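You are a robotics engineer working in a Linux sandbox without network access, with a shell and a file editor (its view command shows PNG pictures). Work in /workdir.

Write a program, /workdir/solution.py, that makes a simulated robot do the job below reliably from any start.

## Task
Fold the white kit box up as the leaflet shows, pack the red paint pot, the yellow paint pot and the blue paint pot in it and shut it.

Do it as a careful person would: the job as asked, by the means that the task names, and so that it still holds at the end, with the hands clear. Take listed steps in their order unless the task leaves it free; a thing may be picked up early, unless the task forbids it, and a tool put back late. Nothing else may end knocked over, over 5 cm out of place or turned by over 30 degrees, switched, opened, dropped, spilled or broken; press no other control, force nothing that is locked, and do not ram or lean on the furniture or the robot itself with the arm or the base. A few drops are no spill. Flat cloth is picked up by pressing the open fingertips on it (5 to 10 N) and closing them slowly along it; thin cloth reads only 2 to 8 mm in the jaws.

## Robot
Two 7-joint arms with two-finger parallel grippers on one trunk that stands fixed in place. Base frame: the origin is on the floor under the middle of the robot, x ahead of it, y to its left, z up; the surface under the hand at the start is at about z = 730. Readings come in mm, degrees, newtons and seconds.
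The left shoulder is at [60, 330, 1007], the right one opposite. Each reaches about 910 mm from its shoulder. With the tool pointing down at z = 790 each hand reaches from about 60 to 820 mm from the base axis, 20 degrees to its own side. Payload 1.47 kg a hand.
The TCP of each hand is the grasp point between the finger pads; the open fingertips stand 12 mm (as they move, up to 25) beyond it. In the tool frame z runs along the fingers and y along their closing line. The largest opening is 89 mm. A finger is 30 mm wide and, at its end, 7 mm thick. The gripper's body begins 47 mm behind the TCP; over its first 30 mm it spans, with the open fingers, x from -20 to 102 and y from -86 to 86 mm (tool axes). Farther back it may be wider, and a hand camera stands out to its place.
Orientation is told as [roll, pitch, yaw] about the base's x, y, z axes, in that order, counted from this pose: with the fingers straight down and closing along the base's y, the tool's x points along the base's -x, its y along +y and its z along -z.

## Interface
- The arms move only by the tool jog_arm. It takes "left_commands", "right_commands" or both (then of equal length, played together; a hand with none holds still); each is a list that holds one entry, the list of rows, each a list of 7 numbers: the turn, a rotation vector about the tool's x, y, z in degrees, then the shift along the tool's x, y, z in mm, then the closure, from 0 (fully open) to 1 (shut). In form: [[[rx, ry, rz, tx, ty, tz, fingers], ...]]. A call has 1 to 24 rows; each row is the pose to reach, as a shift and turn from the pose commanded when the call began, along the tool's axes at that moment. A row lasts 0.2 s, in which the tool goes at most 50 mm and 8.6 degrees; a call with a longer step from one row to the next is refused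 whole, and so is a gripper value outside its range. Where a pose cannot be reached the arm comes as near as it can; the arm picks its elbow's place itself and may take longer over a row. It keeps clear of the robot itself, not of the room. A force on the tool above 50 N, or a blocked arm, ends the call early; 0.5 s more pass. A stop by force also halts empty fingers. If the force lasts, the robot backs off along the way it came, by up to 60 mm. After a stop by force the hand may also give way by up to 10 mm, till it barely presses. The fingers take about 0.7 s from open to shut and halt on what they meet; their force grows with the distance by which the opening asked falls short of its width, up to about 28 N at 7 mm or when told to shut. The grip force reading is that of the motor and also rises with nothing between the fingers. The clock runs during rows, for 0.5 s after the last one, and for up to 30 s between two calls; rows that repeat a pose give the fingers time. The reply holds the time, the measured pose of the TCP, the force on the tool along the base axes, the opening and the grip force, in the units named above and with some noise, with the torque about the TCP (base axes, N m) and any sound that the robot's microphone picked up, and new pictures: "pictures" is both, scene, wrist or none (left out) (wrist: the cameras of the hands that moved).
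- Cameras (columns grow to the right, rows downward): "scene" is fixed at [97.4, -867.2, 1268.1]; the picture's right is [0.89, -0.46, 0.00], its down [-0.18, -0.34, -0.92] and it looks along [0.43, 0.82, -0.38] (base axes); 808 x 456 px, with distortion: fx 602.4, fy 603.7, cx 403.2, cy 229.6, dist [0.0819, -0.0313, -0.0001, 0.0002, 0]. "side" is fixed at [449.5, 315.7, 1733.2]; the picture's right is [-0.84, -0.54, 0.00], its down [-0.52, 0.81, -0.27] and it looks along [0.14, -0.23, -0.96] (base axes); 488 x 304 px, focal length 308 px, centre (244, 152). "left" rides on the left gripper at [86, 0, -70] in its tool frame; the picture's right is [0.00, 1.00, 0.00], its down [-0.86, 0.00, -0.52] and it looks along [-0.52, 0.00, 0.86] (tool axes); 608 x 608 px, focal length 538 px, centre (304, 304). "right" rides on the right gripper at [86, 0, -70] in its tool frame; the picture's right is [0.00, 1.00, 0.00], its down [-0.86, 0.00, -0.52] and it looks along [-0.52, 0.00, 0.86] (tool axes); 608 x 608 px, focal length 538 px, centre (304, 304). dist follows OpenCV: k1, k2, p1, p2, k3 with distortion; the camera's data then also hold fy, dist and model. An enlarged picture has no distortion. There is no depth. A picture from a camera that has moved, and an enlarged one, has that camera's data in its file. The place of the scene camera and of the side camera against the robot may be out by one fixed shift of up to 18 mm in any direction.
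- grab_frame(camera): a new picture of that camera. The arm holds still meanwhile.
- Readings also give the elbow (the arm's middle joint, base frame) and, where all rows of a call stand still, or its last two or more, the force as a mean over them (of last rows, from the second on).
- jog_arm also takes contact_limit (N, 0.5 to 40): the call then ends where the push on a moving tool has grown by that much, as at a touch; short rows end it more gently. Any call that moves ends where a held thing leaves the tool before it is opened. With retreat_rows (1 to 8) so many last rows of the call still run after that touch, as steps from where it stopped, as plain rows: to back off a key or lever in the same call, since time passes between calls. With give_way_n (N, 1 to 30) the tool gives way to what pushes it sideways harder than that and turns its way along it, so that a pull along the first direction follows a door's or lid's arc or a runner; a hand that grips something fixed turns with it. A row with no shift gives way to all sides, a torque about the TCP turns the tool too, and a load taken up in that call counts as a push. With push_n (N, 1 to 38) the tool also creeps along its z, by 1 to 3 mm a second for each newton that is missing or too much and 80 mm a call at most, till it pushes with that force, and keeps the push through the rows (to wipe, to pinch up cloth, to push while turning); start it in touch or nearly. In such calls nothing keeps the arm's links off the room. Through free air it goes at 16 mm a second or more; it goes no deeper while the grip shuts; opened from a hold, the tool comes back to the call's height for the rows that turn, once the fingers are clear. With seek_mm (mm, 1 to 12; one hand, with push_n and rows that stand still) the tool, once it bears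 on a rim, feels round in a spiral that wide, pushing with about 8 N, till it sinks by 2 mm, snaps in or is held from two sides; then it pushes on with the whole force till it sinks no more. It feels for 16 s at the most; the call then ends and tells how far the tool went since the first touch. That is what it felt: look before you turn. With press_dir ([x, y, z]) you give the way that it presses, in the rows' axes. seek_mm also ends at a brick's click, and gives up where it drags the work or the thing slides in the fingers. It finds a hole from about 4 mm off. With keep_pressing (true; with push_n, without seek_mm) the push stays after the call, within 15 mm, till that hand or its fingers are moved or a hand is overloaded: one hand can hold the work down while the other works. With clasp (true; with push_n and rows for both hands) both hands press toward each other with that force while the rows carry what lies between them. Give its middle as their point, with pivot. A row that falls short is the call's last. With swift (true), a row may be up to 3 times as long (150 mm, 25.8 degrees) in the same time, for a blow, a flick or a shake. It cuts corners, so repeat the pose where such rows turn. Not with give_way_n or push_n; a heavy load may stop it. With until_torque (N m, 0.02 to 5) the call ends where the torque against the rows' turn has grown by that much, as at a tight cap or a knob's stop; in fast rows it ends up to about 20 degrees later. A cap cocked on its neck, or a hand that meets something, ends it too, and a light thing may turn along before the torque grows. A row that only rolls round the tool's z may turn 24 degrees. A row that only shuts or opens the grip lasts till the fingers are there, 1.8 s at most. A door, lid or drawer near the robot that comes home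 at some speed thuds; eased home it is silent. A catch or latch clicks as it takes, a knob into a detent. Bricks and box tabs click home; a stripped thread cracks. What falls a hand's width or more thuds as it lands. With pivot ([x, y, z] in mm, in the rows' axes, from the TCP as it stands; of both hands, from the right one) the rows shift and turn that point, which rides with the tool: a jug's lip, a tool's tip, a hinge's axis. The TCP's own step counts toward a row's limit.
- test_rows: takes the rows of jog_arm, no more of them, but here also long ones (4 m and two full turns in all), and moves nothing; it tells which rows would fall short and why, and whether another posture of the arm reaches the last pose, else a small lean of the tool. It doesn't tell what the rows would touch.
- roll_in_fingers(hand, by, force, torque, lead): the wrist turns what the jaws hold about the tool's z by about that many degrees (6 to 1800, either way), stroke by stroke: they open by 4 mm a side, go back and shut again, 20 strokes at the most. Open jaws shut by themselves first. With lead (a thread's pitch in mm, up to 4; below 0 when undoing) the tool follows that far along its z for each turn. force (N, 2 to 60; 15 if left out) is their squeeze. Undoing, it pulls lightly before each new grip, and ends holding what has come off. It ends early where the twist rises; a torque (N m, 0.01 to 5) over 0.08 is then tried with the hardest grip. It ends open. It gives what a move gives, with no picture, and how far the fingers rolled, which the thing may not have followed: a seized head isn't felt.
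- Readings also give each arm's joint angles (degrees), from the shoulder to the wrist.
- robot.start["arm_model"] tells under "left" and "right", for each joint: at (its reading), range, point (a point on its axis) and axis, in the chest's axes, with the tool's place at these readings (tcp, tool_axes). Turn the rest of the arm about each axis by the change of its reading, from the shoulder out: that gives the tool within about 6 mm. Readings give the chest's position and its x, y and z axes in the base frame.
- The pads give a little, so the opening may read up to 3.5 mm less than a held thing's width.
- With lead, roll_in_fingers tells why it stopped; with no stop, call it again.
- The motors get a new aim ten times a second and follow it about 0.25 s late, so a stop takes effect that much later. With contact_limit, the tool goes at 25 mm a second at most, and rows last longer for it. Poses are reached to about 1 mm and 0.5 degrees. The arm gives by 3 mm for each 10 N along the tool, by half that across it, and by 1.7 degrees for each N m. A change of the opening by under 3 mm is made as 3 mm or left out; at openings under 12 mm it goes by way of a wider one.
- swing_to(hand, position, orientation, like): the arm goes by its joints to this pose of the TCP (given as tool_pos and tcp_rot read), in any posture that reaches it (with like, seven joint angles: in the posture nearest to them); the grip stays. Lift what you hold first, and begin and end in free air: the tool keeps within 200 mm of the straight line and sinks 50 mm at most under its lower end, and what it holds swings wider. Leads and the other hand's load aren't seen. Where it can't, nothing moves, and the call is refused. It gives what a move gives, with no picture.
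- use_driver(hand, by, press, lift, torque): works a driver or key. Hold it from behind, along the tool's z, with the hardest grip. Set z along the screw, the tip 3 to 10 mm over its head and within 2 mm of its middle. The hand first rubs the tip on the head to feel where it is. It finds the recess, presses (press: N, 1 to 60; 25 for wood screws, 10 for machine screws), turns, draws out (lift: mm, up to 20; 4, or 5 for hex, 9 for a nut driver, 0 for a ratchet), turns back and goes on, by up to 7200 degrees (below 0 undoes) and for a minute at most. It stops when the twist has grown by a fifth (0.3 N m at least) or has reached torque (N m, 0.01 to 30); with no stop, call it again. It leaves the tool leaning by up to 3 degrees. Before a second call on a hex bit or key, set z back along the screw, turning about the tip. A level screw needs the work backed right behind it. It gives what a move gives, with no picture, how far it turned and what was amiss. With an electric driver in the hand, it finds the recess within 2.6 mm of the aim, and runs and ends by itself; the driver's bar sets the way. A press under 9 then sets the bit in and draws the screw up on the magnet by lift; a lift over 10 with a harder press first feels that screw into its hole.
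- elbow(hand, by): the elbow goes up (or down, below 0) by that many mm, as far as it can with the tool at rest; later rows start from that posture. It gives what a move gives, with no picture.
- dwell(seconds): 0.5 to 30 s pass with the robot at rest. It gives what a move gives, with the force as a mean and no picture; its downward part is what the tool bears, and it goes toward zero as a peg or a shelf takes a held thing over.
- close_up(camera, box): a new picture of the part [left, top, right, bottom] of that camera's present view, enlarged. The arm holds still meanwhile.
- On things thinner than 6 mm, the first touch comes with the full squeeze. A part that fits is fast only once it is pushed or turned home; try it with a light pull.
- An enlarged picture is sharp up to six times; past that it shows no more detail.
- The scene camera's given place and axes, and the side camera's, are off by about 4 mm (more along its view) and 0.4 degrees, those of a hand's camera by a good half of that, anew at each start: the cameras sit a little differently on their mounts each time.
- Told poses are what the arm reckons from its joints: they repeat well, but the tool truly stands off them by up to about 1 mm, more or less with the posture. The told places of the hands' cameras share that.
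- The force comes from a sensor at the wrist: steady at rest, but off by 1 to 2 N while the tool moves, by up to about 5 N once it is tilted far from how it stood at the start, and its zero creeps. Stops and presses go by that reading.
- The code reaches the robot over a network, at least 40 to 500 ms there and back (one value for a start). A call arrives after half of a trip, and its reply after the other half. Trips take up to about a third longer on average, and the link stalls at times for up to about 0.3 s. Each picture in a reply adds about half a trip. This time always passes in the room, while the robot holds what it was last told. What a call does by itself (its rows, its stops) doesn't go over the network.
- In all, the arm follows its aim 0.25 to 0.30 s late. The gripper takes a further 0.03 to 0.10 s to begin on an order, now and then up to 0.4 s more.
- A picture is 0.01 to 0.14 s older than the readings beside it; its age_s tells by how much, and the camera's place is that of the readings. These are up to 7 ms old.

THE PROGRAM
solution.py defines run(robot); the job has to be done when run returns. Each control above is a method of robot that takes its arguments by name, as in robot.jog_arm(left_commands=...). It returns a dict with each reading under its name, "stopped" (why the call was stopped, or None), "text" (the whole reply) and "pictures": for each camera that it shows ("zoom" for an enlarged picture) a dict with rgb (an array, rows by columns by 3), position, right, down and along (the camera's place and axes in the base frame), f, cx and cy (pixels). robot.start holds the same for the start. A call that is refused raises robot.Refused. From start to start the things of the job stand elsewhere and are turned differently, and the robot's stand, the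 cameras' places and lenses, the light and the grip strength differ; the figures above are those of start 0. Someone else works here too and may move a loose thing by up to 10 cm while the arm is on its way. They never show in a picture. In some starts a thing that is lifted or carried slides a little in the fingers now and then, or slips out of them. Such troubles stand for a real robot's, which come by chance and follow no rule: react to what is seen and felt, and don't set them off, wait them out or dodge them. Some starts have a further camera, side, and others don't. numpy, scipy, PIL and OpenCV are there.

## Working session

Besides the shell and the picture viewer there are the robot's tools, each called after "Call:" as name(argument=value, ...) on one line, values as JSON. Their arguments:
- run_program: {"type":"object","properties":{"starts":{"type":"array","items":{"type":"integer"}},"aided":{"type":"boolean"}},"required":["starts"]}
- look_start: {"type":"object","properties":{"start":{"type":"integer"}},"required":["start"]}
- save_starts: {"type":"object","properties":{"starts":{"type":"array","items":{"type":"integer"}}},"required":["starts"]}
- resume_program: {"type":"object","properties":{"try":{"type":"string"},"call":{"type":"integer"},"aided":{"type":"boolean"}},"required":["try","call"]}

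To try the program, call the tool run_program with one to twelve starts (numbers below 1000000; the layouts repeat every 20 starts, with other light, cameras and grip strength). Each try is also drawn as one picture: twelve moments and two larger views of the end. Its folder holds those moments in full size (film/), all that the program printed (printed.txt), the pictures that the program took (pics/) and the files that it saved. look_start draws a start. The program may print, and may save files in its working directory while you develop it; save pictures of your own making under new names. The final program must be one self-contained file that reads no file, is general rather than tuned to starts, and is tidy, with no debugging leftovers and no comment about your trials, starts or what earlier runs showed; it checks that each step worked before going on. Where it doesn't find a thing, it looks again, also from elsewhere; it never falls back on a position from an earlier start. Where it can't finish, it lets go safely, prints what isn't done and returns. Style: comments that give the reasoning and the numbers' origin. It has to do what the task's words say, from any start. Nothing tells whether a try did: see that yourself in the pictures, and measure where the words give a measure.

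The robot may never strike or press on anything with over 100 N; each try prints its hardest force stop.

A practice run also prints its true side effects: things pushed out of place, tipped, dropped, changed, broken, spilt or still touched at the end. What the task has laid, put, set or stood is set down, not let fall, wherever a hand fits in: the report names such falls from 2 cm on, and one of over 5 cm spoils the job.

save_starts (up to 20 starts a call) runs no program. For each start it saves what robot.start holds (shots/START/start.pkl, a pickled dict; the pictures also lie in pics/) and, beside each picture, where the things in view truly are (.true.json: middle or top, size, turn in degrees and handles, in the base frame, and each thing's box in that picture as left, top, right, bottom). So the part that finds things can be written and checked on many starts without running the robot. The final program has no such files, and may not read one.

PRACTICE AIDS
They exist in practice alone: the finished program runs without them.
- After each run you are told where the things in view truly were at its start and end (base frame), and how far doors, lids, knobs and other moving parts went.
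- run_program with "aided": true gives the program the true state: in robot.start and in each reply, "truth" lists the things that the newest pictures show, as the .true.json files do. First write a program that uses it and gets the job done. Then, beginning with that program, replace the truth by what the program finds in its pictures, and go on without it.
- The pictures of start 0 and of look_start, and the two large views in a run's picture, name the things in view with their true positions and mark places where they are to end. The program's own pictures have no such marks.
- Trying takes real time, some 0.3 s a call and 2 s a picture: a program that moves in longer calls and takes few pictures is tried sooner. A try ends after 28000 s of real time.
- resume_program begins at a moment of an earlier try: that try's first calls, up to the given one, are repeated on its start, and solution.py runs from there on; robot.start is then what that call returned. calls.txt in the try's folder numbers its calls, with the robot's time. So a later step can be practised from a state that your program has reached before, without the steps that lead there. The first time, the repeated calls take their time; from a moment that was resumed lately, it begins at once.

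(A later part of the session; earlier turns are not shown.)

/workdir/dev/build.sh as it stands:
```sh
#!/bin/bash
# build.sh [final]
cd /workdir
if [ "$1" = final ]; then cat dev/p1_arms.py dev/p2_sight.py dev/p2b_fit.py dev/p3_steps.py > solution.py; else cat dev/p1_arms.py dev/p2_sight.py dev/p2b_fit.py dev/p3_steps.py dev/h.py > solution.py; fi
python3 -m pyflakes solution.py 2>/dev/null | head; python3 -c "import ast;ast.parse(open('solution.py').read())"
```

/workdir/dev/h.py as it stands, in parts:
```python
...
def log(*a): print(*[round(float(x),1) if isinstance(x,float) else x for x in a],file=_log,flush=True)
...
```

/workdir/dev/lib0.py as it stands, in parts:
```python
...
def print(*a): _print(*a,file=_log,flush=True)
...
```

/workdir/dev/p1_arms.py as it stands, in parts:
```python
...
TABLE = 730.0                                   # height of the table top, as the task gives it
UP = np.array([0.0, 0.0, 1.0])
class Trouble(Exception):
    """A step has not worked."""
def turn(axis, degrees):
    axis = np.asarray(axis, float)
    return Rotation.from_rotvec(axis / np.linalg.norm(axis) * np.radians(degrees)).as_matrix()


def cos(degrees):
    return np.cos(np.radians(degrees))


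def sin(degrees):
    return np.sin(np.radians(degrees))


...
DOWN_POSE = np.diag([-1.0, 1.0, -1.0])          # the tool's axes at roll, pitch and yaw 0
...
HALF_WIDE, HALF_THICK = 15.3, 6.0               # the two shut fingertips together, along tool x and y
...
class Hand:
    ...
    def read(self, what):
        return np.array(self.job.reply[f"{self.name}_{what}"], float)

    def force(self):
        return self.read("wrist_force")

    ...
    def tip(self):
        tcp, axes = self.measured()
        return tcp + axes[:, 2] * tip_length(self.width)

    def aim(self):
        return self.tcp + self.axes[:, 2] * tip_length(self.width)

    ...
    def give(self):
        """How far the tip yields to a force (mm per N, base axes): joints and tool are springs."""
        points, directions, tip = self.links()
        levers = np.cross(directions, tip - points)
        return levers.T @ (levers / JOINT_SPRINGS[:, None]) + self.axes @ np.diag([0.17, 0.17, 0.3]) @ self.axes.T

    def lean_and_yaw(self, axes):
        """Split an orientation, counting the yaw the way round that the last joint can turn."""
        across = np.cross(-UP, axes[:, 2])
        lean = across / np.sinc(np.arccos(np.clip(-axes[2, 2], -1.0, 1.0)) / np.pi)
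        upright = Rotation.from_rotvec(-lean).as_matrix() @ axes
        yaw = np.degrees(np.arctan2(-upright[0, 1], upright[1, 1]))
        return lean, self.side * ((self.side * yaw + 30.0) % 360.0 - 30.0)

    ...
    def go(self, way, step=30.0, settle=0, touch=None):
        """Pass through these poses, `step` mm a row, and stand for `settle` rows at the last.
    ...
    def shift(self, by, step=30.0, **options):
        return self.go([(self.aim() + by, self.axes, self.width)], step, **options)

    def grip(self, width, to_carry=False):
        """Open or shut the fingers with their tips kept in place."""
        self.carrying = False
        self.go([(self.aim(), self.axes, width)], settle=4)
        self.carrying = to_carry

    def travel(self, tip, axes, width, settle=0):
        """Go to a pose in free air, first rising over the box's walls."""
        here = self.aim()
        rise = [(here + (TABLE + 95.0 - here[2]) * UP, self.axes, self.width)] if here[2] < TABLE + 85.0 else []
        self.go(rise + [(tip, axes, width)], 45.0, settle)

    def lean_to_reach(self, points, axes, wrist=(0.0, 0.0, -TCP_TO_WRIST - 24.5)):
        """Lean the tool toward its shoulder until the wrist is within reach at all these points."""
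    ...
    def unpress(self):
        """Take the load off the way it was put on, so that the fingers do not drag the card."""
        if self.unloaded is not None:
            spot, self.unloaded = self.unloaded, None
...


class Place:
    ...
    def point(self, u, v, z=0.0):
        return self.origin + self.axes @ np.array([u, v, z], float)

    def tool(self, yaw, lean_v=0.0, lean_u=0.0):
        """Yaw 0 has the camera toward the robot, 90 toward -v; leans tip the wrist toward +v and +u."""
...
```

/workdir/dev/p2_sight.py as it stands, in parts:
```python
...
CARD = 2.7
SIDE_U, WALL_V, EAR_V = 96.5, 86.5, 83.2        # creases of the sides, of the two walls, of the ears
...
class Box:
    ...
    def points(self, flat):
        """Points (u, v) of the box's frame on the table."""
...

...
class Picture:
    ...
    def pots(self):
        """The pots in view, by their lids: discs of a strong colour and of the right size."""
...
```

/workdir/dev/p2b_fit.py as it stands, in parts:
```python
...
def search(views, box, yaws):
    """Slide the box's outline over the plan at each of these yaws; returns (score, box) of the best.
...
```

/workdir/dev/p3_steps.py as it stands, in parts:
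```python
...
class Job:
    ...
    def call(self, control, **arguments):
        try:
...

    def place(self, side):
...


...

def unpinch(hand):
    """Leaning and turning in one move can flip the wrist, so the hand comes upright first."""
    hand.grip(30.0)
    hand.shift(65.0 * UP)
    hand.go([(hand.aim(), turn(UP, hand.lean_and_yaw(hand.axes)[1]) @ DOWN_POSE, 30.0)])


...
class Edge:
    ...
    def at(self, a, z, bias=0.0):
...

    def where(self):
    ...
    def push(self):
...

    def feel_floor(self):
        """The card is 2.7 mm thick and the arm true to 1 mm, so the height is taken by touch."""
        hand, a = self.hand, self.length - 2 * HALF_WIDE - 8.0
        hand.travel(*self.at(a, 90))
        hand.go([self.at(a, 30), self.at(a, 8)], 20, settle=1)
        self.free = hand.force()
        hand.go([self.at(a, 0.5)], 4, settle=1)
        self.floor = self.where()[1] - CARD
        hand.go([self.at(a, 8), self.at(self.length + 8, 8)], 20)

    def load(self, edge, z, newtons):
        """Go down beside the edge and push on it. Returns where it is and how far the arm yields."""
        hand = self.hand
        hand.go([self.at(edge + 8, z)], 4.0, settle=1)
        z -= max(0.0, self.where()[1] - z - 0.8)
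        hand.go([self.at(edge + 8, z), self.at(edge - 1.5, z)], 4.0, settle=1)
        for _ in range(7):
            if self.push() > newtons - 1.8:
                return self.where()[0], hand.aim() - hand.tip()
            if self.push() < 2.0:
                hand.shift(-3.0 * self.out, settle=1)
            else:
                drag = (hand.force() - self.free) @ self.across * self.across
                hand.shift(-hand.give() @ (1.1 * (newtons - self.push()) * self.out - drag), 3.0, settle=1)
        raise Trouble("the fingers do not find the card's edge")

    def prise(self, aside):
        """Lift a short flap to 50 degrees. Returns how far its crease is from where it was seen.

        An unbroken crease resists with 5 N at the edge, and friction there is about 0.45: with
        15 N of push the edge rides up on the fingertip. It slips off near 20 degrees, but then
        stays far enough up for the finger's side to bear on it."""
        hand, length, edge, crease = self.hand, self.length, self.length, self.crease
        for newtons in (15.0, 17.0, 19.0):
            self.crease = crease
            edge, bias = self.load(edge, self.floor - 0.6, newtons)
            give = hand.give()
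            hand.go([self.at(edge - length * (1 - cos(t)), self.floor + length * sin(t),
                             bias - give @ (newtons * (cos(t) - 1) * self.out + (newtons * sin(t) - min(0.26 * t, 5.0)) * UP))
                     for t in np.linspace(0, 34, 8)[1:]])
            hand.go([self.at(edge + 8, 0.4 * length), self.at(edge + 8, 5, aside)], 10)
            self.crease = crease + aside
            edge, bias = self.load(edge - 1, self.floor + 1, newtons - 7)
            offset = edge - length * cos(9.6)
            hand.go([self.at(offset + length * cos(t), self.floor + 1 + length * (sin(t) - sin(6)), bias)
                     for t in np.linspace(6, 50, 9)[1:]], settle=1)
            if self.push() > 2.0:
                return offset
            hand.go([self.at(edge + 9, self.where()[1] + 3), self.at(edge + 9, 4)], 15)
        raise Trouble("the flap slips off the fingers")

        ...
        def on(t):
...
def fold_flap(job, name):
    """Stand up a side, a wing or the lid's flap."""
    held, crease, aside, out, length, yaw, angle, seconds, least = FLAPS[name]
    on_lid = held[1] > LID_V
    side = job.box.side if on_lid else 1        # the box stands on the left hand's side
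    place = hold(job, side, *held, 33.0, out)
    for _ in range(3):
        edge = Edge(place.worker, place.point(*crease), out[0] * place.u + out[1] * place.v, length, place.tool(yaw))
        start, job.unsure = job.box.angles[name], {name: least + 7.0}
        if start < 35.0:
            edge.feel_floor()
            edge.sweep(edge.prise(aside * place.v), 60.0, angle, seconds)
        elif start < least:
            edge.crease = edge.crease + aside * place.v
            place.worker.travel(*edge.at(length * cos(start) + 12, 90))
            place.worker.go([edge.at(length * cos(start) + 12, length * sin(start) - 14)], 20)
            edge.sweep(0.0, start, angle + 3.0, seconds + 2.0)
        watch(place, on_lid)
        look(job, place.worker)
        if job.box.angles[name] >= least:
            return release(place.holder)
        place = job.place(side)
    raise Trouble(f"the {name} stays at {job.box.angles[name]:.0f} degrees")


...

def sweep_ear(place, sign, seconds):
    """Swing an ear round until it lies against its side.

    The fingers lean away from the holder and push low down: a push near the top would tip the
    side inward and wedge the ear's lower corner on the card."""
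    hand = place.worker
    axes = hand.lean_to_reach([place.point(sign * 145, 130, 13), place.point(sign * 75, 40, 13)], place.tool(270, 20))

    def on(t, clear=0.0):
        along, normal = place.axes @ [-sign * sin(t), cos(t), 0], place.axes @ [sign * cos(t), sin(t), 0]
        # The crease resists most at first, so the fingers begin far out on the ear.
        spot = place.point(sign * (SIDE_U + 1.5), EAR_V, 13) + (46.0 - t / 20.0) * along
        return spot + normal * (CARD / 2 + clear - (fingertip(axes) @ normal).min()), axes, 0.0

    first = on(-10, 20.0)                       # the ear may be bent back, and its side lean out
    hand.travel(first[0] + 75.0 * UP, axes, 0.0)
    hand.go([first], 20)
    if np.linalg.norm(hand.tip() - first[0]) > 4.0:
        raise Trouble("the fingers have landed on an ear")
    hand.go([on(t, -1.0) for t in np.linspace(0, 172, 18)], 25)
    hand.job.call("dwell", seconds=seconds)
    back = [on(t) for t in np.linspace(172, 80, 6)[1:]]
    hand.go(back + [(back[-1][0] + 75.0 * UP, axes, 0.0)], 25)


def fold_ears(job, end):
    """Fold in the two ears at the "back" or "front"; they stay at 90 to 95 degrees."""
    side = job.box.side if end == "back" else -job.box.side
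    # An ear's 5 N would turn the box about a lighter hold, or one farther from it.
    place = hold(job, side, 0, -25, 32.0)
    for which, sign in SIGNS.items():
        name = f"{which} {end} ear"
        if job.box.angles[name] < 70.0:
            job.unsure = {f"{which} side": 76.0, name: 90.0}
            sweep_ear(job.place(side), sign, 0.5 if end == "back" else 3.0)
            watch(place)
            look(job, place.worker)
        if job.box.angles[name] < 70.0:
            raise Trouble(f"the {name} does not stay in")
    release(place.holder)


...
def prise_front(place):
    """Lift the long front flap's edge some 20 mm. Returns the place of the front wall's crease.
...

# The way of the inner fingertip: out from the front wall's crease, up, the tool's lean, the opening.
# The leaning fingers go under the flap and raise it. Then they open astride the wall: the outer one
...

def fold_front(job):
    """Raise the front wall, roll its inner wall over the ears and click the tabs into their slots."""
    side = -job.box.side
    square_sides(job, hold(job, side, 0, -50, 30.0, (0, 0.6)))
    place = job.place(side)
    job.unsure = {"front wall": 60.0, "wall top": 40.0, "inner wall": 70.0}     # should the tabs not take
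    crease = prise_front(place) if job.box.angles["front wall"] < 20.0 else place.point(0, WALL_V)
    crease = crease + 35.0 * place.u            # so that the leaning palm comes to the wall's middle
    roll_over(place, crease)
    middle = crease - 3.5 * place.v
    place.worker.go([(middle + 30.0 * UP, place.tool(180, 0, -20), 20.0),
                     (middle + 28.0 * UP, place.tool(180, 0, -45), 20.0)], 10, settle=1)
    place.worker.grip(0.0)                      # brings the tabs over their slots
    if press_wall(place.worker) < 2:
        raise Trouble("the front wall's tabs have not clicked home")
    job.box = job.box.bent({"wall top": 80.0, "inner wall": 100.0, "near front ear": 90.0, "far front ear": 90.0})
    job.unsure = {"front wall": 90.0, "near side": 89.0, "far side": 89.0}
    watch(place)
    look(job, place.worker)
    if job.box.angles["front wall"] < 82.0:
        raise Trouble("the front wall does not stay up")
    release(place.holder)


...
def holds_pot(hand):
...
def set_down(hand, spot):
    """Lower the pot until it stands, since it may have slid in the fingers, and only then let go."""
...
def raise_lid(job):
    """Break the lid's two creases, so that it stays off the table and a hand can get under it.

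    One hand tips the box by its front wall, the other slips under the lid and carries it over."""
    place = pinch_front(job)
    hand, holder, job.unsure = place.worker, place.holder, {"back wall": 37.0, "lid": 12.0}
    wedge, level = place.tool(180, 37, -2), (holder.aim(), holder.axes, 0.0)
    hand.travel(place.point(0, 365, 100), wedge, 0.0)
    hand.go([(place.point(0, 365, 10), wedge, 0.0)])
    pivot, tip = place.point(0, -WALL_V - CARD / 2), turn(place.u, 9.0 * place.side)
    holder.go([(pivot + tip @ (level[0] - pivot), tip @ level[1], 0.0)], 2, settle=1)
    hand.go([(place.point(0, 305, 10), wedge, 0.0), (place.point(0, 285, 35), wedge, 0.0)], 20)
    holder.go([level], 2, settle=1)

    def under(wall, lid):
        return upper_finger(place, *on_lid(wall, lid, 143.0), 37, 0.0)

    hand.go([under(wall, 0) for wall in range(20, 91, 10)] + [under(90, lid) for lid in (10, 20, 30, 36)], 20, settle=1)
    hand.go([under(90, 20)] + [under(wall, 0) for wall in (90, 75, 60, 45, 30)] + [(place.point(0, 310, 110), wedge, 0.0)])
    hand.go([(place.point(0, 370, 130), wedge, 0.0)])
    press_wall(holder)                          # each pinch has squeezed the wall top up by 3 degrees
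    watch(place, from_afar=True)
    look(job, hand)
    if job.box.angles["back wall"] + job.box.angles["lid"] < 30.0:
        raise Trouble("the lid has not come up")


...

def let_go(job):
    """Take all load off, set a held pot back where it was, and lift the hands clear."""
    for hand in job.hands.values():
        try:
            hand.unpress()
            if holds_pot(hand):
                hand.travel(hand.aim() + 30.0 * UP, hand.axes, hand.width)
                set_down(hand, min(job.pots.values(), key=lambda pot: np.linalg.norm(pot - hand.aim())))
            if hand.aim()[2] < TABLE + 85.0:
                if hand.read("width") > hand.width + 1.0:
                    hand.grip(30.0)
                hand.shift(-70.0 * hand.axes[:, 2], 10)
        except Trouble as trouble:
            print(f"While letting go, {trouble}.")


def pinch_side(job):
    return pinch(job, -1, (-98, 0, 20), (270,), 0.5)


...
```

```bash
cd /workdir; tail -22 runs/039_start14/log.txt | cut -c1-170; for s in 18; do echo "== $s"; awk '/roll_over/{f=1} f' runs/039_start$s/log.txt | grep -v "square_sides\|press<hold" | cut -c1-170 | head -42; done; for d in runs/03[89]_start*; do echo -n "$(basename $d) "; grep -B0 -E "roll_over<fold" $d/log.txt | tail -2 | sed 's/.*fold_front//; s/ q .*//' | tr -s ' ' | tr '\n' '|'; echo; done
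```

```text
 212 l press<hold [-0.4 50.1  3.7] F [ 1.2  4.6 28.4] w 0.0 q [141  35 -51] 
LOOK 213 (462.0,188.0,3.3) NS=85 FS=84 NBE=92 FBE=90 NFE=98 FFE=95 WT=28 IW=-1 err [-1.2  0.4] -0.1 
LOOK 214 (462.0,188.0,3.3) NS=85 FS=84 NBE=92 FBE=90 NFE=98 FFE=95 WT=28 IW=-1 err [-1.2  0.4] -0.0 
 215 r feel_floor<prise_front [  -1.9 -173.4   89.9] F [0.  0.6 0.9] w 0.0 q [111  50 -41] 
 216 r feel_floor<prise_front [  -1.2 -174.1    8. ] F [1.  0.1 1.6] w 0.0 q [112  40 -36] 
 217 r feel_floor<prise_front [  -0.7 -173.9    3. ] F [-1.5 -2.1  6.2] w 0.0 q [112  39 -36] 
 218 r feel_floor<prise_front [  -1.3 -220.2    8.2] F [0.5 0.6 0.5] w 0.0 q [119  37 -41] 
 219 r load<prise_front [  -1.6 -220.6    0.1] F [0.9 0.2 1.4] w 0.0 q [119  36 -40] 
 220 r load<prise_front [  -2.  -211.7    0.2] F [ 0.  -1.   1.1] w 0.0 q [118  36 -39] 
 221 r load<prise_front [  -1.6 -211.5    0.3] F [-2.2 -5.7  2.9] w 0.0 q [118  37 -39] 
 222 r load<prise_front [  -1.7 -211.4    0.3] F [  1.  -10.3   3.4] w 0.0 q [117  37 -39] 
 223 r prise_front<fold_front [  -2.6 -181.1   44.3] F [ 2.4 -3.2  2.1] w 0.0 q [114  43 -39] 
 224 r prise_front<fold_front [  -0.6 -226.2   60.9] F [0.7 0.4 0.7] w 0.0 q [119  43 -45] 
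 225 r roll_over<fold_front [  33.2 -212.6    5.8] F [0.8 0.4 0.8] w 0.0 q [123  22 -22] 
 226 r roll_over<fold_front [  33.8 -176.5   16.4] F [ 0.4 -1.5  0.4] w 0.0 q [120  21 -17] 
 227 r roll_over<fold_front [ 34.3 -69.5  68.2] F [-0.6 -3.4  7.3] w 40.5 q [111  22   1] 
 228 r roll_over<fold_front [ 35.8 -66.8  48.4] F [-6.1 -2.2 28.8] w 39.2 q [88 50 41] 
  NOTE stops so far: 1, the hardest at 51 N
  NOTE stopped in row 8 (right hand): the force on the tool passed its limit at 51 N (the readings are from after the stop); the commanded pose is now the measured one [-
 229 r fold_front<placed [ 37.9 -70.4  59.6] F [ 1.9 -4.2  8.1] w 31.2 q [116   8  92] 
TROUBLE the right arm stopped: stopped in row 8 (right hand): the force on the tool passed its limit at 51 N (the readings are from after the stop); the commanded pose is
FAILED fold and lock the front wall
== 18
 179 r roll_over<fold_front [  35.2 -214.8    6.3] F [ 0.5 -0.2  0. ] w 0.0 q [125  24 -32] 
 180 r roll_over<fold_front [  35.2 -178.4   16. ] F [ 0.1 -1.6 -0.7] w 0.0 q [122  22 -27] 
 181 r roll_over<fold_front [ 35.3 -70.   66. ] F [ 0.1 -1.9  3.6] w 39.9 q [112  22  -6] 
 182 r roll_over<fold_front [ 35.7 -75.7  26.9] F [ 3.7  3.9 -0.6] w 25.6 q [90 49 41] 
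 183 r fold_front<placed [ 34.3 -78.   32.2] F [1.  2.3 5.8] w 21.2 q [119   5  91] 
 184 r fold_front<placed [ 34.2 -84.1  29.7] F [-1.8 -3.7  3.8] w 9.7 q [119   5  91] 
 185 r press_wall<fold_front [ 34.6 -84.2  29.2] F [-1.1 -3.1  2.7] w 9.2 q [119   6  91]  58.7 120.7
 186 r press_wall<fold_front [ 34.6 -84.2  29.2] F [-6.4 -7.3 17.7] w 9.2 q [119   6  91]  59.3 120.1
 187 r press_wall<fold_front [ 34.9 -84.1  28.8] F [-5.9 -6.3 24.5] w 9.2 q [119   5  91]  60.1 119.4
  NOTE stops so far: 1, the hardest at 50 N
  NOTE stopped in row 4 (right hand): the force on the tool passed its limit at 50 N (the readings are from after the stop); the commanded pose is now the measured one [-
 188 r press_wall<fold_front [ 34.8 -83.8  21.1] F [ 1.5  1.3 -0.3] w 9.2 q [119   4  91]  60.6 118.9
TROUBLE the right arm stopped: stopped in row 4 (right hand): the force on the tool passed its limit at 50 N (the readings are from after the stop); the commanded pose is
  NOTE stops so far: 1, the hardest at 50 N
 189 l unpress<let_go [-0.2 50.2 17. ] F [ 0.3 -0.2  0.1] w 0.0 q [141  37 -48] 
  NOTE stops so far: 1, the hardest at 50 N
 190 l let_go<<module> [-2.6 85.5 76.9] F [-0.1 -0.6  0.2] w 0.0 q [142  46 -41] 
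  NOTE stops so far: 1, the hardest at 50 N
 191 r unpress<let_go [ 34.9 -84.   28. ] F [ 0.3 -0.3 -0.6] w 9.2 q [119   5  91] 
  NOTE stops so far: 1, the hardest at 50 N
 192 r let_go<<module> [ 34.8 -82.4  27.9] F [0.4 0.  0. ] w 30.4 q [119   5  91] 
  NOTE stops so far: 1, the hardest at 50 N
 193 r let_go<<module> [-15.  -82.7  77.8] F [ 0.5 -0.4 -0.4] w 30.4 q [126  11  91] 
STEP 8 fold and lock the front wall call 193 t 422.6
  NOTE stops so far: 1, the hardest at 50 N
 194 r watch<approach [  -3.2 -140.1  282.3] F [0.5 0.1 0.1] w 86.3 q [118  48 -78] 
  NOTE stops so far: 1, the hardest at 50 N
 195 l approach<hold [-0.9 59.7 82.8] F [ 0.1 -0.4  0.2] w 0.0 q [142  45 -37] 
LOOK 196 (414.0,177.0,2.3) NS=84 FS=85 NBE=92 FBE=88 NFE=96 FFE=89 FW=52 WT=34 IW=72 err [-0.9 -0.2] -0.1 FW:51 WT:41 IW:60 MISFIT
TROUBLE the box has been moved
STEP 8 fold and lock the front wall call 196 t 428.9
  NOTE stops so far: 1, the hardest at 50 N
 197 l overlook<clear_way [119.6 148.6 504.1] F [-0.1 -0.4  0.1] w 88.4 q [ 62 115 -98] 
  NOTE stops so far: 1, the hardest at 50 N
 199 r overlook<find_pots [  96.3 -389.6  506.5] F [ 0.2  0.  -0.1] w 86.3 q [ 71 108 -91] 
  NOTE stops so far: 1, the hardest at 50 N
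 201 r watch<approach [  -3.2 -354.4  283.7] F [ 0.5 -0.3  0. ] w 86.3 q [139  58 -99] 
  NOTE stops so far: 1, the hardest at 50 N
 202 l approach<pinch [-97.4  -1.1  82.8] F [ 0.2 -0.2  0. ] w 31.9 q [161  40 -66] 
LOOK 203 (414.0,177.0,2.3) NS=84 FS=85 NBE=92 FBE=88 NFE=88 FFE=89 FW=52 WT=34 IW=72 err [-0.6  2. ] -0.3 
  NOTE stops so far: 1, the hardest at 50 N
 204 l pinch<pinch_side [-98.1  -0.9  62.5] F [ 0.1  0.  -0.2] w 31.9 q [162  35 -65] 
038_start0  [ 36.5 -69.2 66.1] F [-2. -4.2 4.2] w 39.5| [ 37.6 -66.7 48.9] F [-5.4 0. 24.9] w 37.6|
038_start10  [ 36.4 -70.9 66. ] F [-0.4 -2. 4.2] w 40.0| [ 36.9 -77.7 25.4] F [2.7 1.9 0.2] w 22.9|
038_start12 --| [ 35.5 -76.4 28.4] F [1.1 1.2 2.9] w 23.2|
038_start13  [ 35.4 -69.6 65.2] F [ 0. -2.4 3.2] w 39.7| [ 35.3 -74.1 28.6] F [0.6 2.4 3.2] w 27.9|
038_start16  [ 36. -70.1 65.5] F [0.4 0.9 3.2] w 40.0| [ 35.5 -75.8 25.1] F [ 1.1 -4.6 0. ] w 25.7|
038_start17  [ 35.4 -70.9 66.9] F [ 0.4 -2.8 2.7] w 40.0| [ 32.5 -76.1 26.4] F [-2.7 0.6 0.8] w 25.6|
038_start3  [ 35.4 -69.6 67.1] F [-1.4 -1.9 3.8] w 40.7| [ 36.1 -67.8 46.4] F [-5.8 1.8 24.4] w 38.1|
038_start8  [ 35.4 -69.7 67.1] F [-0.3 -3.3 2.9] w 40.0| [ 35.7 -74.3 28.6] F [ 3.2 3.3 -0.2] w 28.1|
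039_start1 --| [ 36.4 -69.7 45.9] F [-7.1 -3.8 28.2] w 35.1|
039_start11  [ 34.6 -71.1 66.3] F [-0.5 -1.2 1.6] w 40.3| [ 34.2 -77. 27. ] F [ 2.6 3.5 -1.2] w 23.2|
039_start14  [ 34.3 -69.5 68.2] F [-0.6 -3.4 7.3] w 40.5| [ 35.8 -66.8 48.4] F [-6.1 -2.2 28.8] w 39.2|
039_start15  [ 35.1 -70. 65.7] F [-1.2 -4.5 4.3] w 39.9| [ 36. -67.8 48.8] F [-7.4 -2.1 29.7] w 37.2|
039_start16  [ 35.6 -70.6 64.9] F [-0.3 0. 3.5] w 40.0| [ 35.5 -75.2 25.4] F [ 0.4 -5.6 0.9] w 27.2|
039_start18 --| [ 35.3 -74. 32.1] F [0.4 4.2 7.8] w 30.9|
039_start19  [ 35. -71.5 65.9] F [ 0.7 -2.5 2.1] w 39.5| [ 34.7 -77.5 26.8] F [ 3.1 2.7 -1. ] w 24.4|
039_start2  [ 33.6 -69.3 66.3] F [-0.8 -3.8 5.4] w 40.1| [ 35.2 -67. 48. ] F [-6.2 -3.1 29.2] w 37.9|
039_start4  [ 41.8 -187.5 24.6] F [ -1.1 -16.9 12.2] w 0.0| [ 35.2 -210.4 18.4] F [ 0.6 -0.2 1.3] w 0.0|
039_start5 --| [ 35. -77.3 29.5] F [-0.5 2.3 3.9] w 22.3|
039_start7 --| [ 34.4 -76.2 28.4] F [-0.7 0.9 2.5] w 22.4|
039_start9  [ 35.9 -69.5 66. ] F [-1.9 -2. 3.5] w 40.7| [ 35.9 -74.8 27.9] F [1.9 2.2 0. ] w 26.2|
```

```bash
cd /workdir; for d in runs/03[89]_start*; do echo -n "$(basename $d) "; python3 - $d <<'E'
import sys,re
L=[l for l in open(sys.argv[1]+'/log.txt')]
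def g(l):
    m=re.findall(r'\[([^\]]*)\]',l); return ' '.join(m[0].split())+' F '+' '.join(m[1].split())
R=[k for k,l in enumerate(L) if ' roll_over<fold' in l and 'NOTE' not in l]
i=R[-1]
lk=[l for l in L[:i] if l.startswith('LOOK')][-1]
A=dict(re.findall(r'(\w+)=(\d+)',lk)); e=re.search(r'err (\[.*?\]) (\S+)',lk)
nxt=[l for l in L[i+1:i+8] if ('fold_front<' in l or 'press_tabs_home<' in l) and 'go<' not in l]
print(*[A[k] for k in('NS','FS','NFE','FFE')],' '.join(e[1].split()),e[2],'|',g(L[i]),'|',g(nxt[0]) if nxt else '')
E
done; grep -n "ear" dev/e_front.py | head
```

```text
038_start0 86 84 97 97 [-0.6 0.1] 0.0 | 37.6 -66.7 48.9 F -5.4 0. 24.9 | 33.8 -79.7 29.1 F -0.9 3.5 1.
038_start10 85 85 96 98 [0.4 1.5] -0.1 | 36.9 -77.7 25.4 F 2.7 1.9 0.2 | 35.2 -79.1 31.9 F -0.9 2.3 7.1
038_start12 84 84 96 98 [-0.1 0.2] 0.1 | 35.5 -76.4 28.4 F 1.1 1.2 2.9 | 34.6 -78.9 31.4 F -2.8 2.6 2.8
038_start13 87 83 97 95 [-0.4 -1. ] 0.0 | 35.3 -74.1 28.6 F 0.6 2.4 3.2 | 34.7 -78. 31.8 F 0.6 2.8 5.
038_start16 86 84 97 97 [ 0.1 -0.3] -0.0 | 35.5 -75.8 25.1 F 1.1 -4.6 0. | 35.4 -79.8 29.7 F 1.6 -3.4 4.
038_start17 84 84 96 97 [-0.3 0.1] -0.0 | 32.5 -76.1 26.4 F -2.7 0.6 0.8 | 34.8 -80.1 31.2 F -1.7 3.6 2.5
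038_start3 85 83 96 96 [ 0.3 -0.2] 0.1 | 36.1 -67.8 46.4 F -5.8 1.8 24.4 | 34.3 -77.7 34.4 F -1.9 4.2 8.4
038_start8 86 83 97 96 [-1.4 0. ] -0.0 | 35.7 -74.3 28.6 F 3.2 3.3 -0.2 | 35. -79. 31.9 F 0.8 1.5 3.4
039_start1 86 84 97 97 [-0.6 0.5] -0.0 | 36.4 -69.7 45.9 F -7.1 -3.8 28.2 | 
039_start11 85 84 96 96 [-0.1 0.1] -0.1 | 34.2 -77. 27. F 2.6 3.5 -1.2 | 33.3 -78.4 33.6 F -1.6 3.6 4.6
039_start14 85 84 98 95 [-1.2 0.4] -0.0 | 35.8 -66.8 48.4 F -6.1 -2.2 28.8 | 37.9 -70.4 59.6 F 1.9 -4.2 8.1
039_start15 84 84 96 97 [0.4 0.6] 0.3 | 36. -67.8 48.8 F -7.4 -2.1 29.7 | 32. -76.9 29.1 F -0.9 4.8 -0.8
039_start16 86 84 97 96 [-0.6 0.1] -0.3 | 35.5 -75.2 25.4 F 0.4 -5.6 0.9 | 35.1 -80.2 29.4 F -0.6 -5. 3.6
039_start18 84 85 88 89 [-0.8 -0. ] -0.1 | 35.3 -74. 32.1 F 0.4 4.2 7.8 | 41.9 -79.2 44.9 F 7.2 2.7 22.9
039_start19 86 84 97 96 [-0.5 0.9] 0.3 | 34.7 -77.5 26.8 F 3.1 2.7 -1. | 34. -79.7 33.1 F -3.3 0.3 6.5
039_start2 86 84 98 94 [-0.2 -0.7] 0.0 | 35.2 -67. 48. F -6.2 -3.1 29.2 | 32.8 -78.6 28.6 F -1.8 3.3 1.6
039_start4 86 83 95 97 [-0.1 -0.5] -0.0 | 35.2 -210.4 18.4 F 0.6 -0.2 1.3 | 
039_start5 86 83 96 98 [1.1 1.5] 0.1 | 35. -77.3 29.5 F -0.5 2.3 3.9 | 33.6 -78.9 32.6 F -3. 4.5 5.1
039_start7 85 84 97 97 [-0.4 -0.6] -0.1 | 34.4 -76.2 28.4 F -0.7 0.9 2.5 | 34.2 -77.8 32.9 F -0.4 3. 5.
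039_start9 86 84 97 96 [-1.2 -0.9] 0.1 | 35.9 -74.8 27.9 F 1.9 2.2 0. | 34.6 -77.8 33. F -1.1 4.1 8.4
```

```bash
cd /workdir; awk '/STEP 11/{f=1} f' runs/039_start2/log.txt | grep -v "stops so far" | cut -c1-200 | head -36; echo; grep -B12 -m1 "TROUBLE" runs/039_start1/log.txt | cut -c1-220; grep TABLE runs/039_start2/log.txt | cut -c1-100
```

```text
STEP 11 fold up the near wing call 340 t 764.4
 341 r approach<hold [ 34.7 186.   84.5] F [ 0.3 -0.1  0.4] w 0.0 q [99 31 11] 
LOOK 342 (432.0,31.0,1.0) NS=89 FS=89 NBE=91 FBE=91 NFE=90 FFE=90 FW=88 WT=84 IW=95 FWG=98 LF=55 err [-0.5 -1.6] 0.2 
 343 r hold<fold_flap [ 35.  195.    9.5] F [ 0.3 -0.4  0.6] w 0.0 q [95 24  4] 
 344 r press<hold [ 35.5 195.5   5.2] F [-0.6 -0.7  3.3] w 0.0 q [95 24  4] 
 345 r press<hold [ 35.6 195.4   4. ] F [ 5.2 -0.1 28.1] w 0.0 q [96 21 -1] 
LOOK 346 (432.0,31.0,1.0) NS=89 FS=89 NBE=91 FBE=91 NFE=90 FFE=90 FW=88 WT=80 IW=95 FWG=98 LF=55 err [-0.6 -1.5] 0.2 
 347 l feel_floor<fold_flap [-112.4  267.7   87.6] F [-0.5  0.1 -0.1] w 0.0 q [166  51 -16] 
 348 l feel_floor<fold_flap [-112.9  267.9    5.7] F [-0.8  0.  -0.2] w 0.0 q [170  24 -14] 
 349 l feel_floor<fold_flap [-112.9  267.9    2.2] F [-6.3  1.2 14.5] w 0.0 q [170  22 -13] 
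 350 l feel_floor<fold_flap [-159.   268.3    5.4] F [-0.6  0.4 -0.1] w 0.0 q [179  25 -10] 
 351 l load<prise [-158.6  267.6   -0.2] F [-4.6  1.5 12.8] w 0.0 q [179  22 -10] 
  NOTE stopped in row 5 (left hand): the force on the tool passed its limit at 50 N (the readings are from after the stop); the commanded pose is now the measured one [3.1, 2.1, 4.0] [1.5, 0.7, 1.0]
 352 l load<prise [-152.8  268.     3.2] F [3.1 2.1 4. ] w 0.0 q [178  22 -10] 
TROUBLE the left arm stopped: stopped in row 5 (left hand): the force on the tool passed its limit at 50 N (the readings are from after the stop); the commanded pose is now the measured one
 353 l let_go<<module> [-153.7  268.6   69.9] F [-0.5 -0.1  0.2] w 0.0 q [176  48  -8] 
 354 r unpress<let_go [ 34.7 195.5  18.1] F [ 0.3 -0.5  0.3] w 0.0 q [97 22  1] 
 355 r let_go<<module> [ 31.9 157.9  77.4] F [ 0.  -0.6  0.3] w 0.0 q [106  26   2] 
STEP 11 fold up the near wing call 355 t 794.4
 356 l watch<approach [  1.5 355.4 278.2] F [-0.6  0.1 -0.3] w 88.8 q [ 120   96 -132] 
 357 r approach<hold [ 34.1 185.5  84.5] F [ 0.1 -0.6  0.6] w 0.0 q [99 30 11] 
LOOK 358 (433.0,32.0,1.0) NS=89 FS=89 NBE=91 FBE=91 NFE=90 FFE=90 FW=88 WT=84 IW=95 FWG=98 LF=54 err [-0.8 -1.7] 0.1 NW:1 
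 359 r hold<fold_flap [ 34.9 195.1  10. ] F [ 0.1 -0.3  0.6] w 0.0 q [95 24  5] 
 360 r press<hold [ 35.7 195.2   5.2] F [ 0.6 -0.4  3.4] w 0.0 q [95 23  4] 
 361 r press<hold [ 35.5 195.2   3.9] F [ 5.2 -1.6 29.1] w 0.0 q [96 21 -1] 
LOOK 362 (433.0,32.0,1.0) NS=89 FS=89 NBE=91 FBE=91 NFE=90 FFE=90 FW=88 WT=80 IW=95 FWG=98 LF=54 err [-0.9 -1.6] 0.0 
 363 l feel_floor<fold_flap [-115.2  267.5   86.9] F [-0.5  0.1 -0.3] w 0.0 q [167  46  -5] 
 364 l feel_floor<fold_flap [-115.3  266.9    4.4] F [-0.5  0.1 -0.1] w 0.0 q [171  22  -4] 
 365 l feel_floor<fold_flap [-115.3  266.8    2.3] F [-7.   1.7 17.4] w 0.0 q [171  21  -4] 
 366 l feel_floor<fold_flap [-162.2  267.7    4.2] F [-0.6 -0.1  0. ] w 0.0 q [179  24  -6] 
  NOTE stopped in row 4 (left hand): the force on the tool passed its limit at 50 N (the readings are from after the stop); the commanded pose is now the measured one [-0.8, 0.3, 0.5] [-0.6, -1.9, 4.3
 367 l load<prise [-162.3  267.3    0.3] F [-0.8  0.3  0.5] w 0.0 q [179  22  -6] 
TROUBLE the left arm stopped: stopped in row 4 (left hand): the force on the tool passed its limit at 50 N (the readings are from after the stop); the commanded pose is now the measured one
 368 l let_go<<module> [-160.2  270.    69.9] F [-0.5  0.1 -0.3] w 0.0 q [176  48  -5] 
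 369 r unpress<let_go [ 35.8 194.5  16.3] F [ 0.1 -0.9  0.6] w 0.0 q [97 22  1] 
 370 r let_go<<module> [ 32.1 157.4  76.4] F [ 0.  -0.7  0.6] w 0.0 q [106  25   3] 

LOOK 40 (494.0,240.0,13.0)  err [-0.4  0.6] 0.0 
 41 r hold<fold_flap [ 11.  -54.7  10.2] F [ 0.4  0.1 -0.1] w 0.0 q [86 39 -9] 
 42 r press<hold [ 11.2 -54.5   5.1] F [-0.2 -0.5  2.5] w 0.0 q [ 86  39 -10] 
 43 r press<hold [ 11.  -54.8   3.8] F [ 5.1  0.9 28.8] w 0.0 q [ 87  36 -13] 
LOOK 44 (494.0,240.0,13.0)  err [-0.4  0.7] 0.0 
 45 l feel_floor<fold_flap [-126.6    5.    89.9] F [0.1 0.2 0.2] w 0.0 q [155  42  22] 
 46 l feel_floor<fold_flap [-126.2    4.3    7.9] F [0.1 0.1 0. ] w 0.0 q [158  22  30] 
 47 l feel_floor<fold_flap [-125.8    4.8    2.9] F [-2.3  1.2  8. ] w 0.0 q [158  21  31] 
 48 l feel_floor<fold_flap [-172.7    4.9    7.8] F [-0.2  0.3  0. ] w 0.0 q [165  21  27] 
  NOTE stops so far: 1, the hardest at 50 N
  NOTE stopped in row 4 (left hand): the force on the tool passed its limit at 50 N (the readings are from after the stop); the commanded pose is now the measured one [0.2, 0.1, 0.1] [-1.2, -0.8, 3.5]
 49 l load<prise [-172.6    4.7    0.6] F [0.2 0.1 0.1] w 0.0 q [165  19  28] 
TROUBLE the left arm stopped: stopped in row 4 (left hand): the force on the tool passed its limit at 50 N (the readings are from after the stop); the commanded pose is now the measured one
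TABLE 252.0 647.0 ((430.0, 190.0), (430.0, 30.0)) {'red': array([ 434.2, -197.7,  730. ]), 'yellow':
```

```bash
cd /workdir; grep -h TABLE runs/03[89]_start*/log.txt | cut -d' ' -f2,3 | sort | tr '\n' ';'; python3 - <<'E'
import re
p='dev/p3_steps.py'; s=open(p).read()
def rep(a,b):
    global s
    assert s.count(a)==1,(s.count(a),a)
    s=s.replace(a,b)
a=s.index('    def feel_floor'); b=s.index('        for _ in range(7):\n            if self.push()')
s=s[:a]+'''    def lower(self, a, z):
        """Go down to that height, gently since a quick landing jolts. Returns the height aimed at:
        close to its shoulder, the arm stands up to 4 mm off its aim."""
        self.hand.go([self.at(a, z + 8)], 20, settle=2)
        self.free = self.hand.force()
        z -= self.where()[1] - (z + 8)
        self.hand.go([self.at(a, z + over) for over in (5, 3, 2, 1, 0)], settle=1)
        return z

    def feel_floor(self):
        """The card is 2.7 mm thick and the arm true to 1 mm, so the height is taken by touch."""
        a = self.length - 2 * HALF_WIDE - 8.0
        self.hand.travel(*self.at(a, 90))
        self.lower(a, 0.5)
        self.floor = self.where()[1] - CARD
        self.hand.go([self.at(a, 10), self.at(self.length + 8, 10)], 20)

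    def load(self, edge, z, newtons):
        """Go down beside the edge and push on it. Returns where it is and how far the arm yields."""
        hand = self.hand
        hand.go([self.at(edge - 1.5, self.lower(edge + 8, z))], 4.0, settle=1)
'''+s[b:]
rep('''self.at(edge + 8, 0.4 * length), self.at(edge + 8, 5, aside)], 10)''','''self.at(edge + 8, 0.4 * length), self.at(edge + 8, 9, aside)], 10)''')
rep('''self.at(edge + 9, self.where()[1] + 3), self.at(edge + 9, 4)], 15)''','''self.at(edge + 9, self.where()[1] + 3), self.at(edge + 9, 9)], 15)''')
# ears
rep('def sweep_ear(place, sign, seconds):\n    """Swing an ear round until it lies against its side.\n','def sweep_ear(place, sign):\n    """Swing an ear round to 167 degrees, so that it stays at about 88: any farther in, and the\n    inner wall would come down on its top edge.\n')
rep('''    hand.go([on(t, -1.0) for t in np.linspace(0, 172, 18)], 25)
    hand.job.call("dwell", seconds=seconds)
    back = [on(t) for t in np.linspace(172, 80, 6)[1:]]
''','''    hand.go([on(t, -1.0) for t in np.linspace(0, 167, 18)], 25, settle=4)
    back = [on(t) for t in np.linspace(167, 80, 6)[1:]]
''')
rep('''"back" or "front"; they stay at 90 to 95 degrees."""''','''"back" or "front"."""''')
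rep('''name: 90.0}
            sweep_ear(job.place(side), sign, 0.5 if end == "back" else 3.0)''','''name: 88.0}
            sweep_ear(job.place(side), sign)''')
s=s.replace('job.box.angles[name] < 70.0','job.box.angles[name] < 75.0')
# roll-over
a=s.index("# The way of the inner fingertip"); b=s.index('def fold_front')
s=s[:a]+'''# Ways of the inner fingertip: out from the front wall's crease, up, the tool's lean, the opening.
# The leaning fingers go under the flap and raise it. They rise steeply at first, since its edge may
# catch on the step in a finger's back, 14 mm above the tip, and must then be able to follow.
GO_UNDER = ((106, 6, 37, 0), (99, 21, 37, 0), (90, 31, 37, 0))
STAND_UP = ((78, 41, 37, 0), (62, 54, 37, 0), (42, 66, 37, 0), (20, 78, 37, 0), (0, 84, 37, 0),
            (-18, 84, 37, 20), (-32, 76, 37, 40), (-40, 66, 37, 55))
# A wall that has been up before leans at 40 to 50 degrees; the outer finger alone stands it up.
STAND_UP_AGAIN = ((60, 100, 37, 85), (60, 80, 37, 85), (-64, 80, 37, 85))
# Astride the wall, the outer finger keeps it upright while the inner one draws the inner wall down.
ROLL_OVER = ((-43, 56, 37, 56), (-43, 47, 30, 51), (-39, 38, 21, 44), (-33, 30, 12, 36), (-26, 26, 4, 28),
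             (-18, 26, 0, 20))


def roll_over(place, flat):
    """Raise the front wall and turn its inner wall in. Ends with the wall between the fingers."""
    hand = place.worker
    # 35 mm off the middle, where the palm comes to lie once the hand leans along the wall.
    crease = (prise_front(place) if flat else place.point(0, WALL_V)) + 35.0 * place.u

    def poses(*way):
        return [(crease + place.v * (a + width / 2 * cos(lean)) + UP * (z - width / 2 * sin(lean)),
                 place.tool(180, lean), width) for a, z, lean, width in way]

    if flat:
        hand.go(poses((128, 60, 37, 0), (128, 6, 37, 0)), 20, settle=1)
        free = hand.force()
        hand.go(poses(*GO_UNDER), 8)
        if np.linalg.norm(hand.force() - free) > 14.0:
            raise Trouble("the fingers have not got under the front flap")
    hand.go(poses(*(STAND_UP if flat else STAND_UP_AGAIN)), 10 if flat else 20, settle=1)
    hand.go(poses(*ROLL_OVER), 10, settle=1)
    if np.linalg.norm(hand.tip() - hand.aim()) > 16.0:
        raise Trouble("the inner wall does not go down")
    middle = crease - 3.5 * place.v
    hand.go([(middle + 30.0 * UP, place.tool(180, 0, -20), 20.0), (middle + 28.0 * UP, place.tool(180, 0, -45), 20.0),
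             (middle + 22.0 * UP, place.tool(180, 0, -45), 18.0)], 10, settle=1)


def press_wall(hand):
    """Press the wall top flat with the edge of the palm. Returns the clicks heard.

    With the hand leaning 45 degrees along the wall, the palm meets the top when the tips are 21 mm up."""
    free, clicks = hand.force() * [1, 1, 0], 0
    hand.unloaded = hand.aim()
    for newtons in (8.0, 14.0, 20.0, 25.0, 29.0, 32.0, 35.0, 37.0):     # the tabs take about 27 N
        hand.shift(-hand.give() @ (newtons * UP - (hand.force() - free)), 3, settle=2)
        clicks += hand.job.reply["text"].count("click")
    clicks += hand.job.call("dwell", seconds=8.0)["text"].count("click")
    spot, hand.unloaded = hand.unloaded, None
    hand.go([(spot + 1.0 * UP, hand.axes, hand.width)], 5, settle=1)
    unpinch(hand)
    return clicks


'''+s[b:]
a=s.index('    crease = prise_front(place) if job'); b=s.index('    if press_wall(place.worker) < 2')
s=s[:a]+'''    roll_over(place, flat=job.box.angles["front wall"] < 25.0)
    # One full squeeze brings the tabs over their slots. The pads stick, so after it they only guide.
    place.worker.grip(0.0)
    place.worker.grip(7.0)
'''+s[b:]
rep('''job.unsure = {"front wall": 60.0, "wall top": 40.0, "inner wall": 70.0}''','''job.unsure = {"front wall": 50.0, "wall top": 35.0, "inner wall": 75.0}''')
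rep('''{"wall top": 80.0, "inner wall": 100.0,''','''{"wall top": 87.0, "inner wall": 93.0,''')
rep('''    press_wall(holder)                          # each pinch has squeezed the wall top up by 3 degrees
''','''    holder.grip(18.0)
    holder.shift(-9.0 * UP, 5, settle=1)
    press_wall(holder)                          # each pinch has squeezed the wall top up by 3 degrees
''')
a=s.index('def let_go'); b=s.index('def pinch_side')
s=s[:a]+'''def let_go(job):
    """Take all load off, set a held pot back where it was, and lift the hands clear, the holding one last."""
    for hand in sorted(job.hands.values(), key=lambda hand: (hand.unloaded is not None, -hand.width)):
        try:
            hand.unpress()
            if holds_pot(hand):
                hand.travel(hand.aim() + 30.0 * UP, hand.axes, hand.width)
                set_down(hand, min(job.pots.values(), key=lambda pot: np.linalg.norm(pot - hand.aim())))
            if hand.aim()[2] < TABLE + 85.0 and hand.read("width") > 1.5:
                unpinch(hand, max(hand.width, 50.0))
            elif hand.aim()[2] < TABLE + 85.0:
                hand.shift(-70.0 * hand.axes[:, 2], 10)
        except Trouble as trouble:
            print(f"While letting go, {trouble}.")


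'''+s[b:]
rep('''def unpinch(hand):
    """Leaning and turning in one move can flip the wrist, so the hand comes upright first."""
    hand.grip(30.0)
    hand.shift(65.0 * UP)
    hand.go([(hand.aim(), turn(UP, hand.lean_and_yaw(hand.axes)[1]) @ DOWN_POSE, 30.0)])
''','''def unpinch(hand, width=30.0):
    """Leaning and turning in one move can flip the wrist, so the hand then comes upright."""
    hand.grip(width)
    hand.shift(72.0 * UP)
    upright = turn(UP, hand.lean_and_yaw(hand.axes)[1]) @ DOWN_POSE
    hand.go([(hand.aim(), hand.lean_to_reach([hand.aim()], upright), width)])
''')
rep('''    side = job.box.side if on_lid else 1        # the box stands on the left hand's side
''','''    # The left hand works the sides, unless the elbow would have to fold to less than 230 mm.
    cramped = np.linalg.norm(job.box.points([(-175.0, 0.0)])[0, :2] - job.hands["left"].shoulder[:2]) < 230.0
    side = job.box.side if on_lid else -1 if cramped and name == "near side" else 1
''')
open(p,'w').write(s)
E
cat >> dev/h.py <<'E'
if 'INJECT' in globals(): exec(INJECT)
E
cat > dev/opts.py <<'E'
USE_TRUTH=False; RESUME=None; LAST=8; TRIES=3
INJECT='''
_pw=press_wall
def press_wall(hand):
    if not _S.get('inj') and abs(hand.job.table.edge-400)<9:
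        _S['inj']=1; raise Trouble('injected')
    return _pw(hand)
'''
E
dev/build.sh
```

```text
252.0 644.0;252.0 647.0;300.0 698.0;303.0 644.0;303.0 689.0;303.0 695.0;303.0 704.0;303.0 710.0;351.0 707.0;351.0 707.0;351.0 728.0;351.0 752.0;354.0 728.0;354.0 743.0;402.0 785.0;402.0 800.0;405.0 788.0;405.0 800.0;453.0 821.0;453.0 860.0;
```

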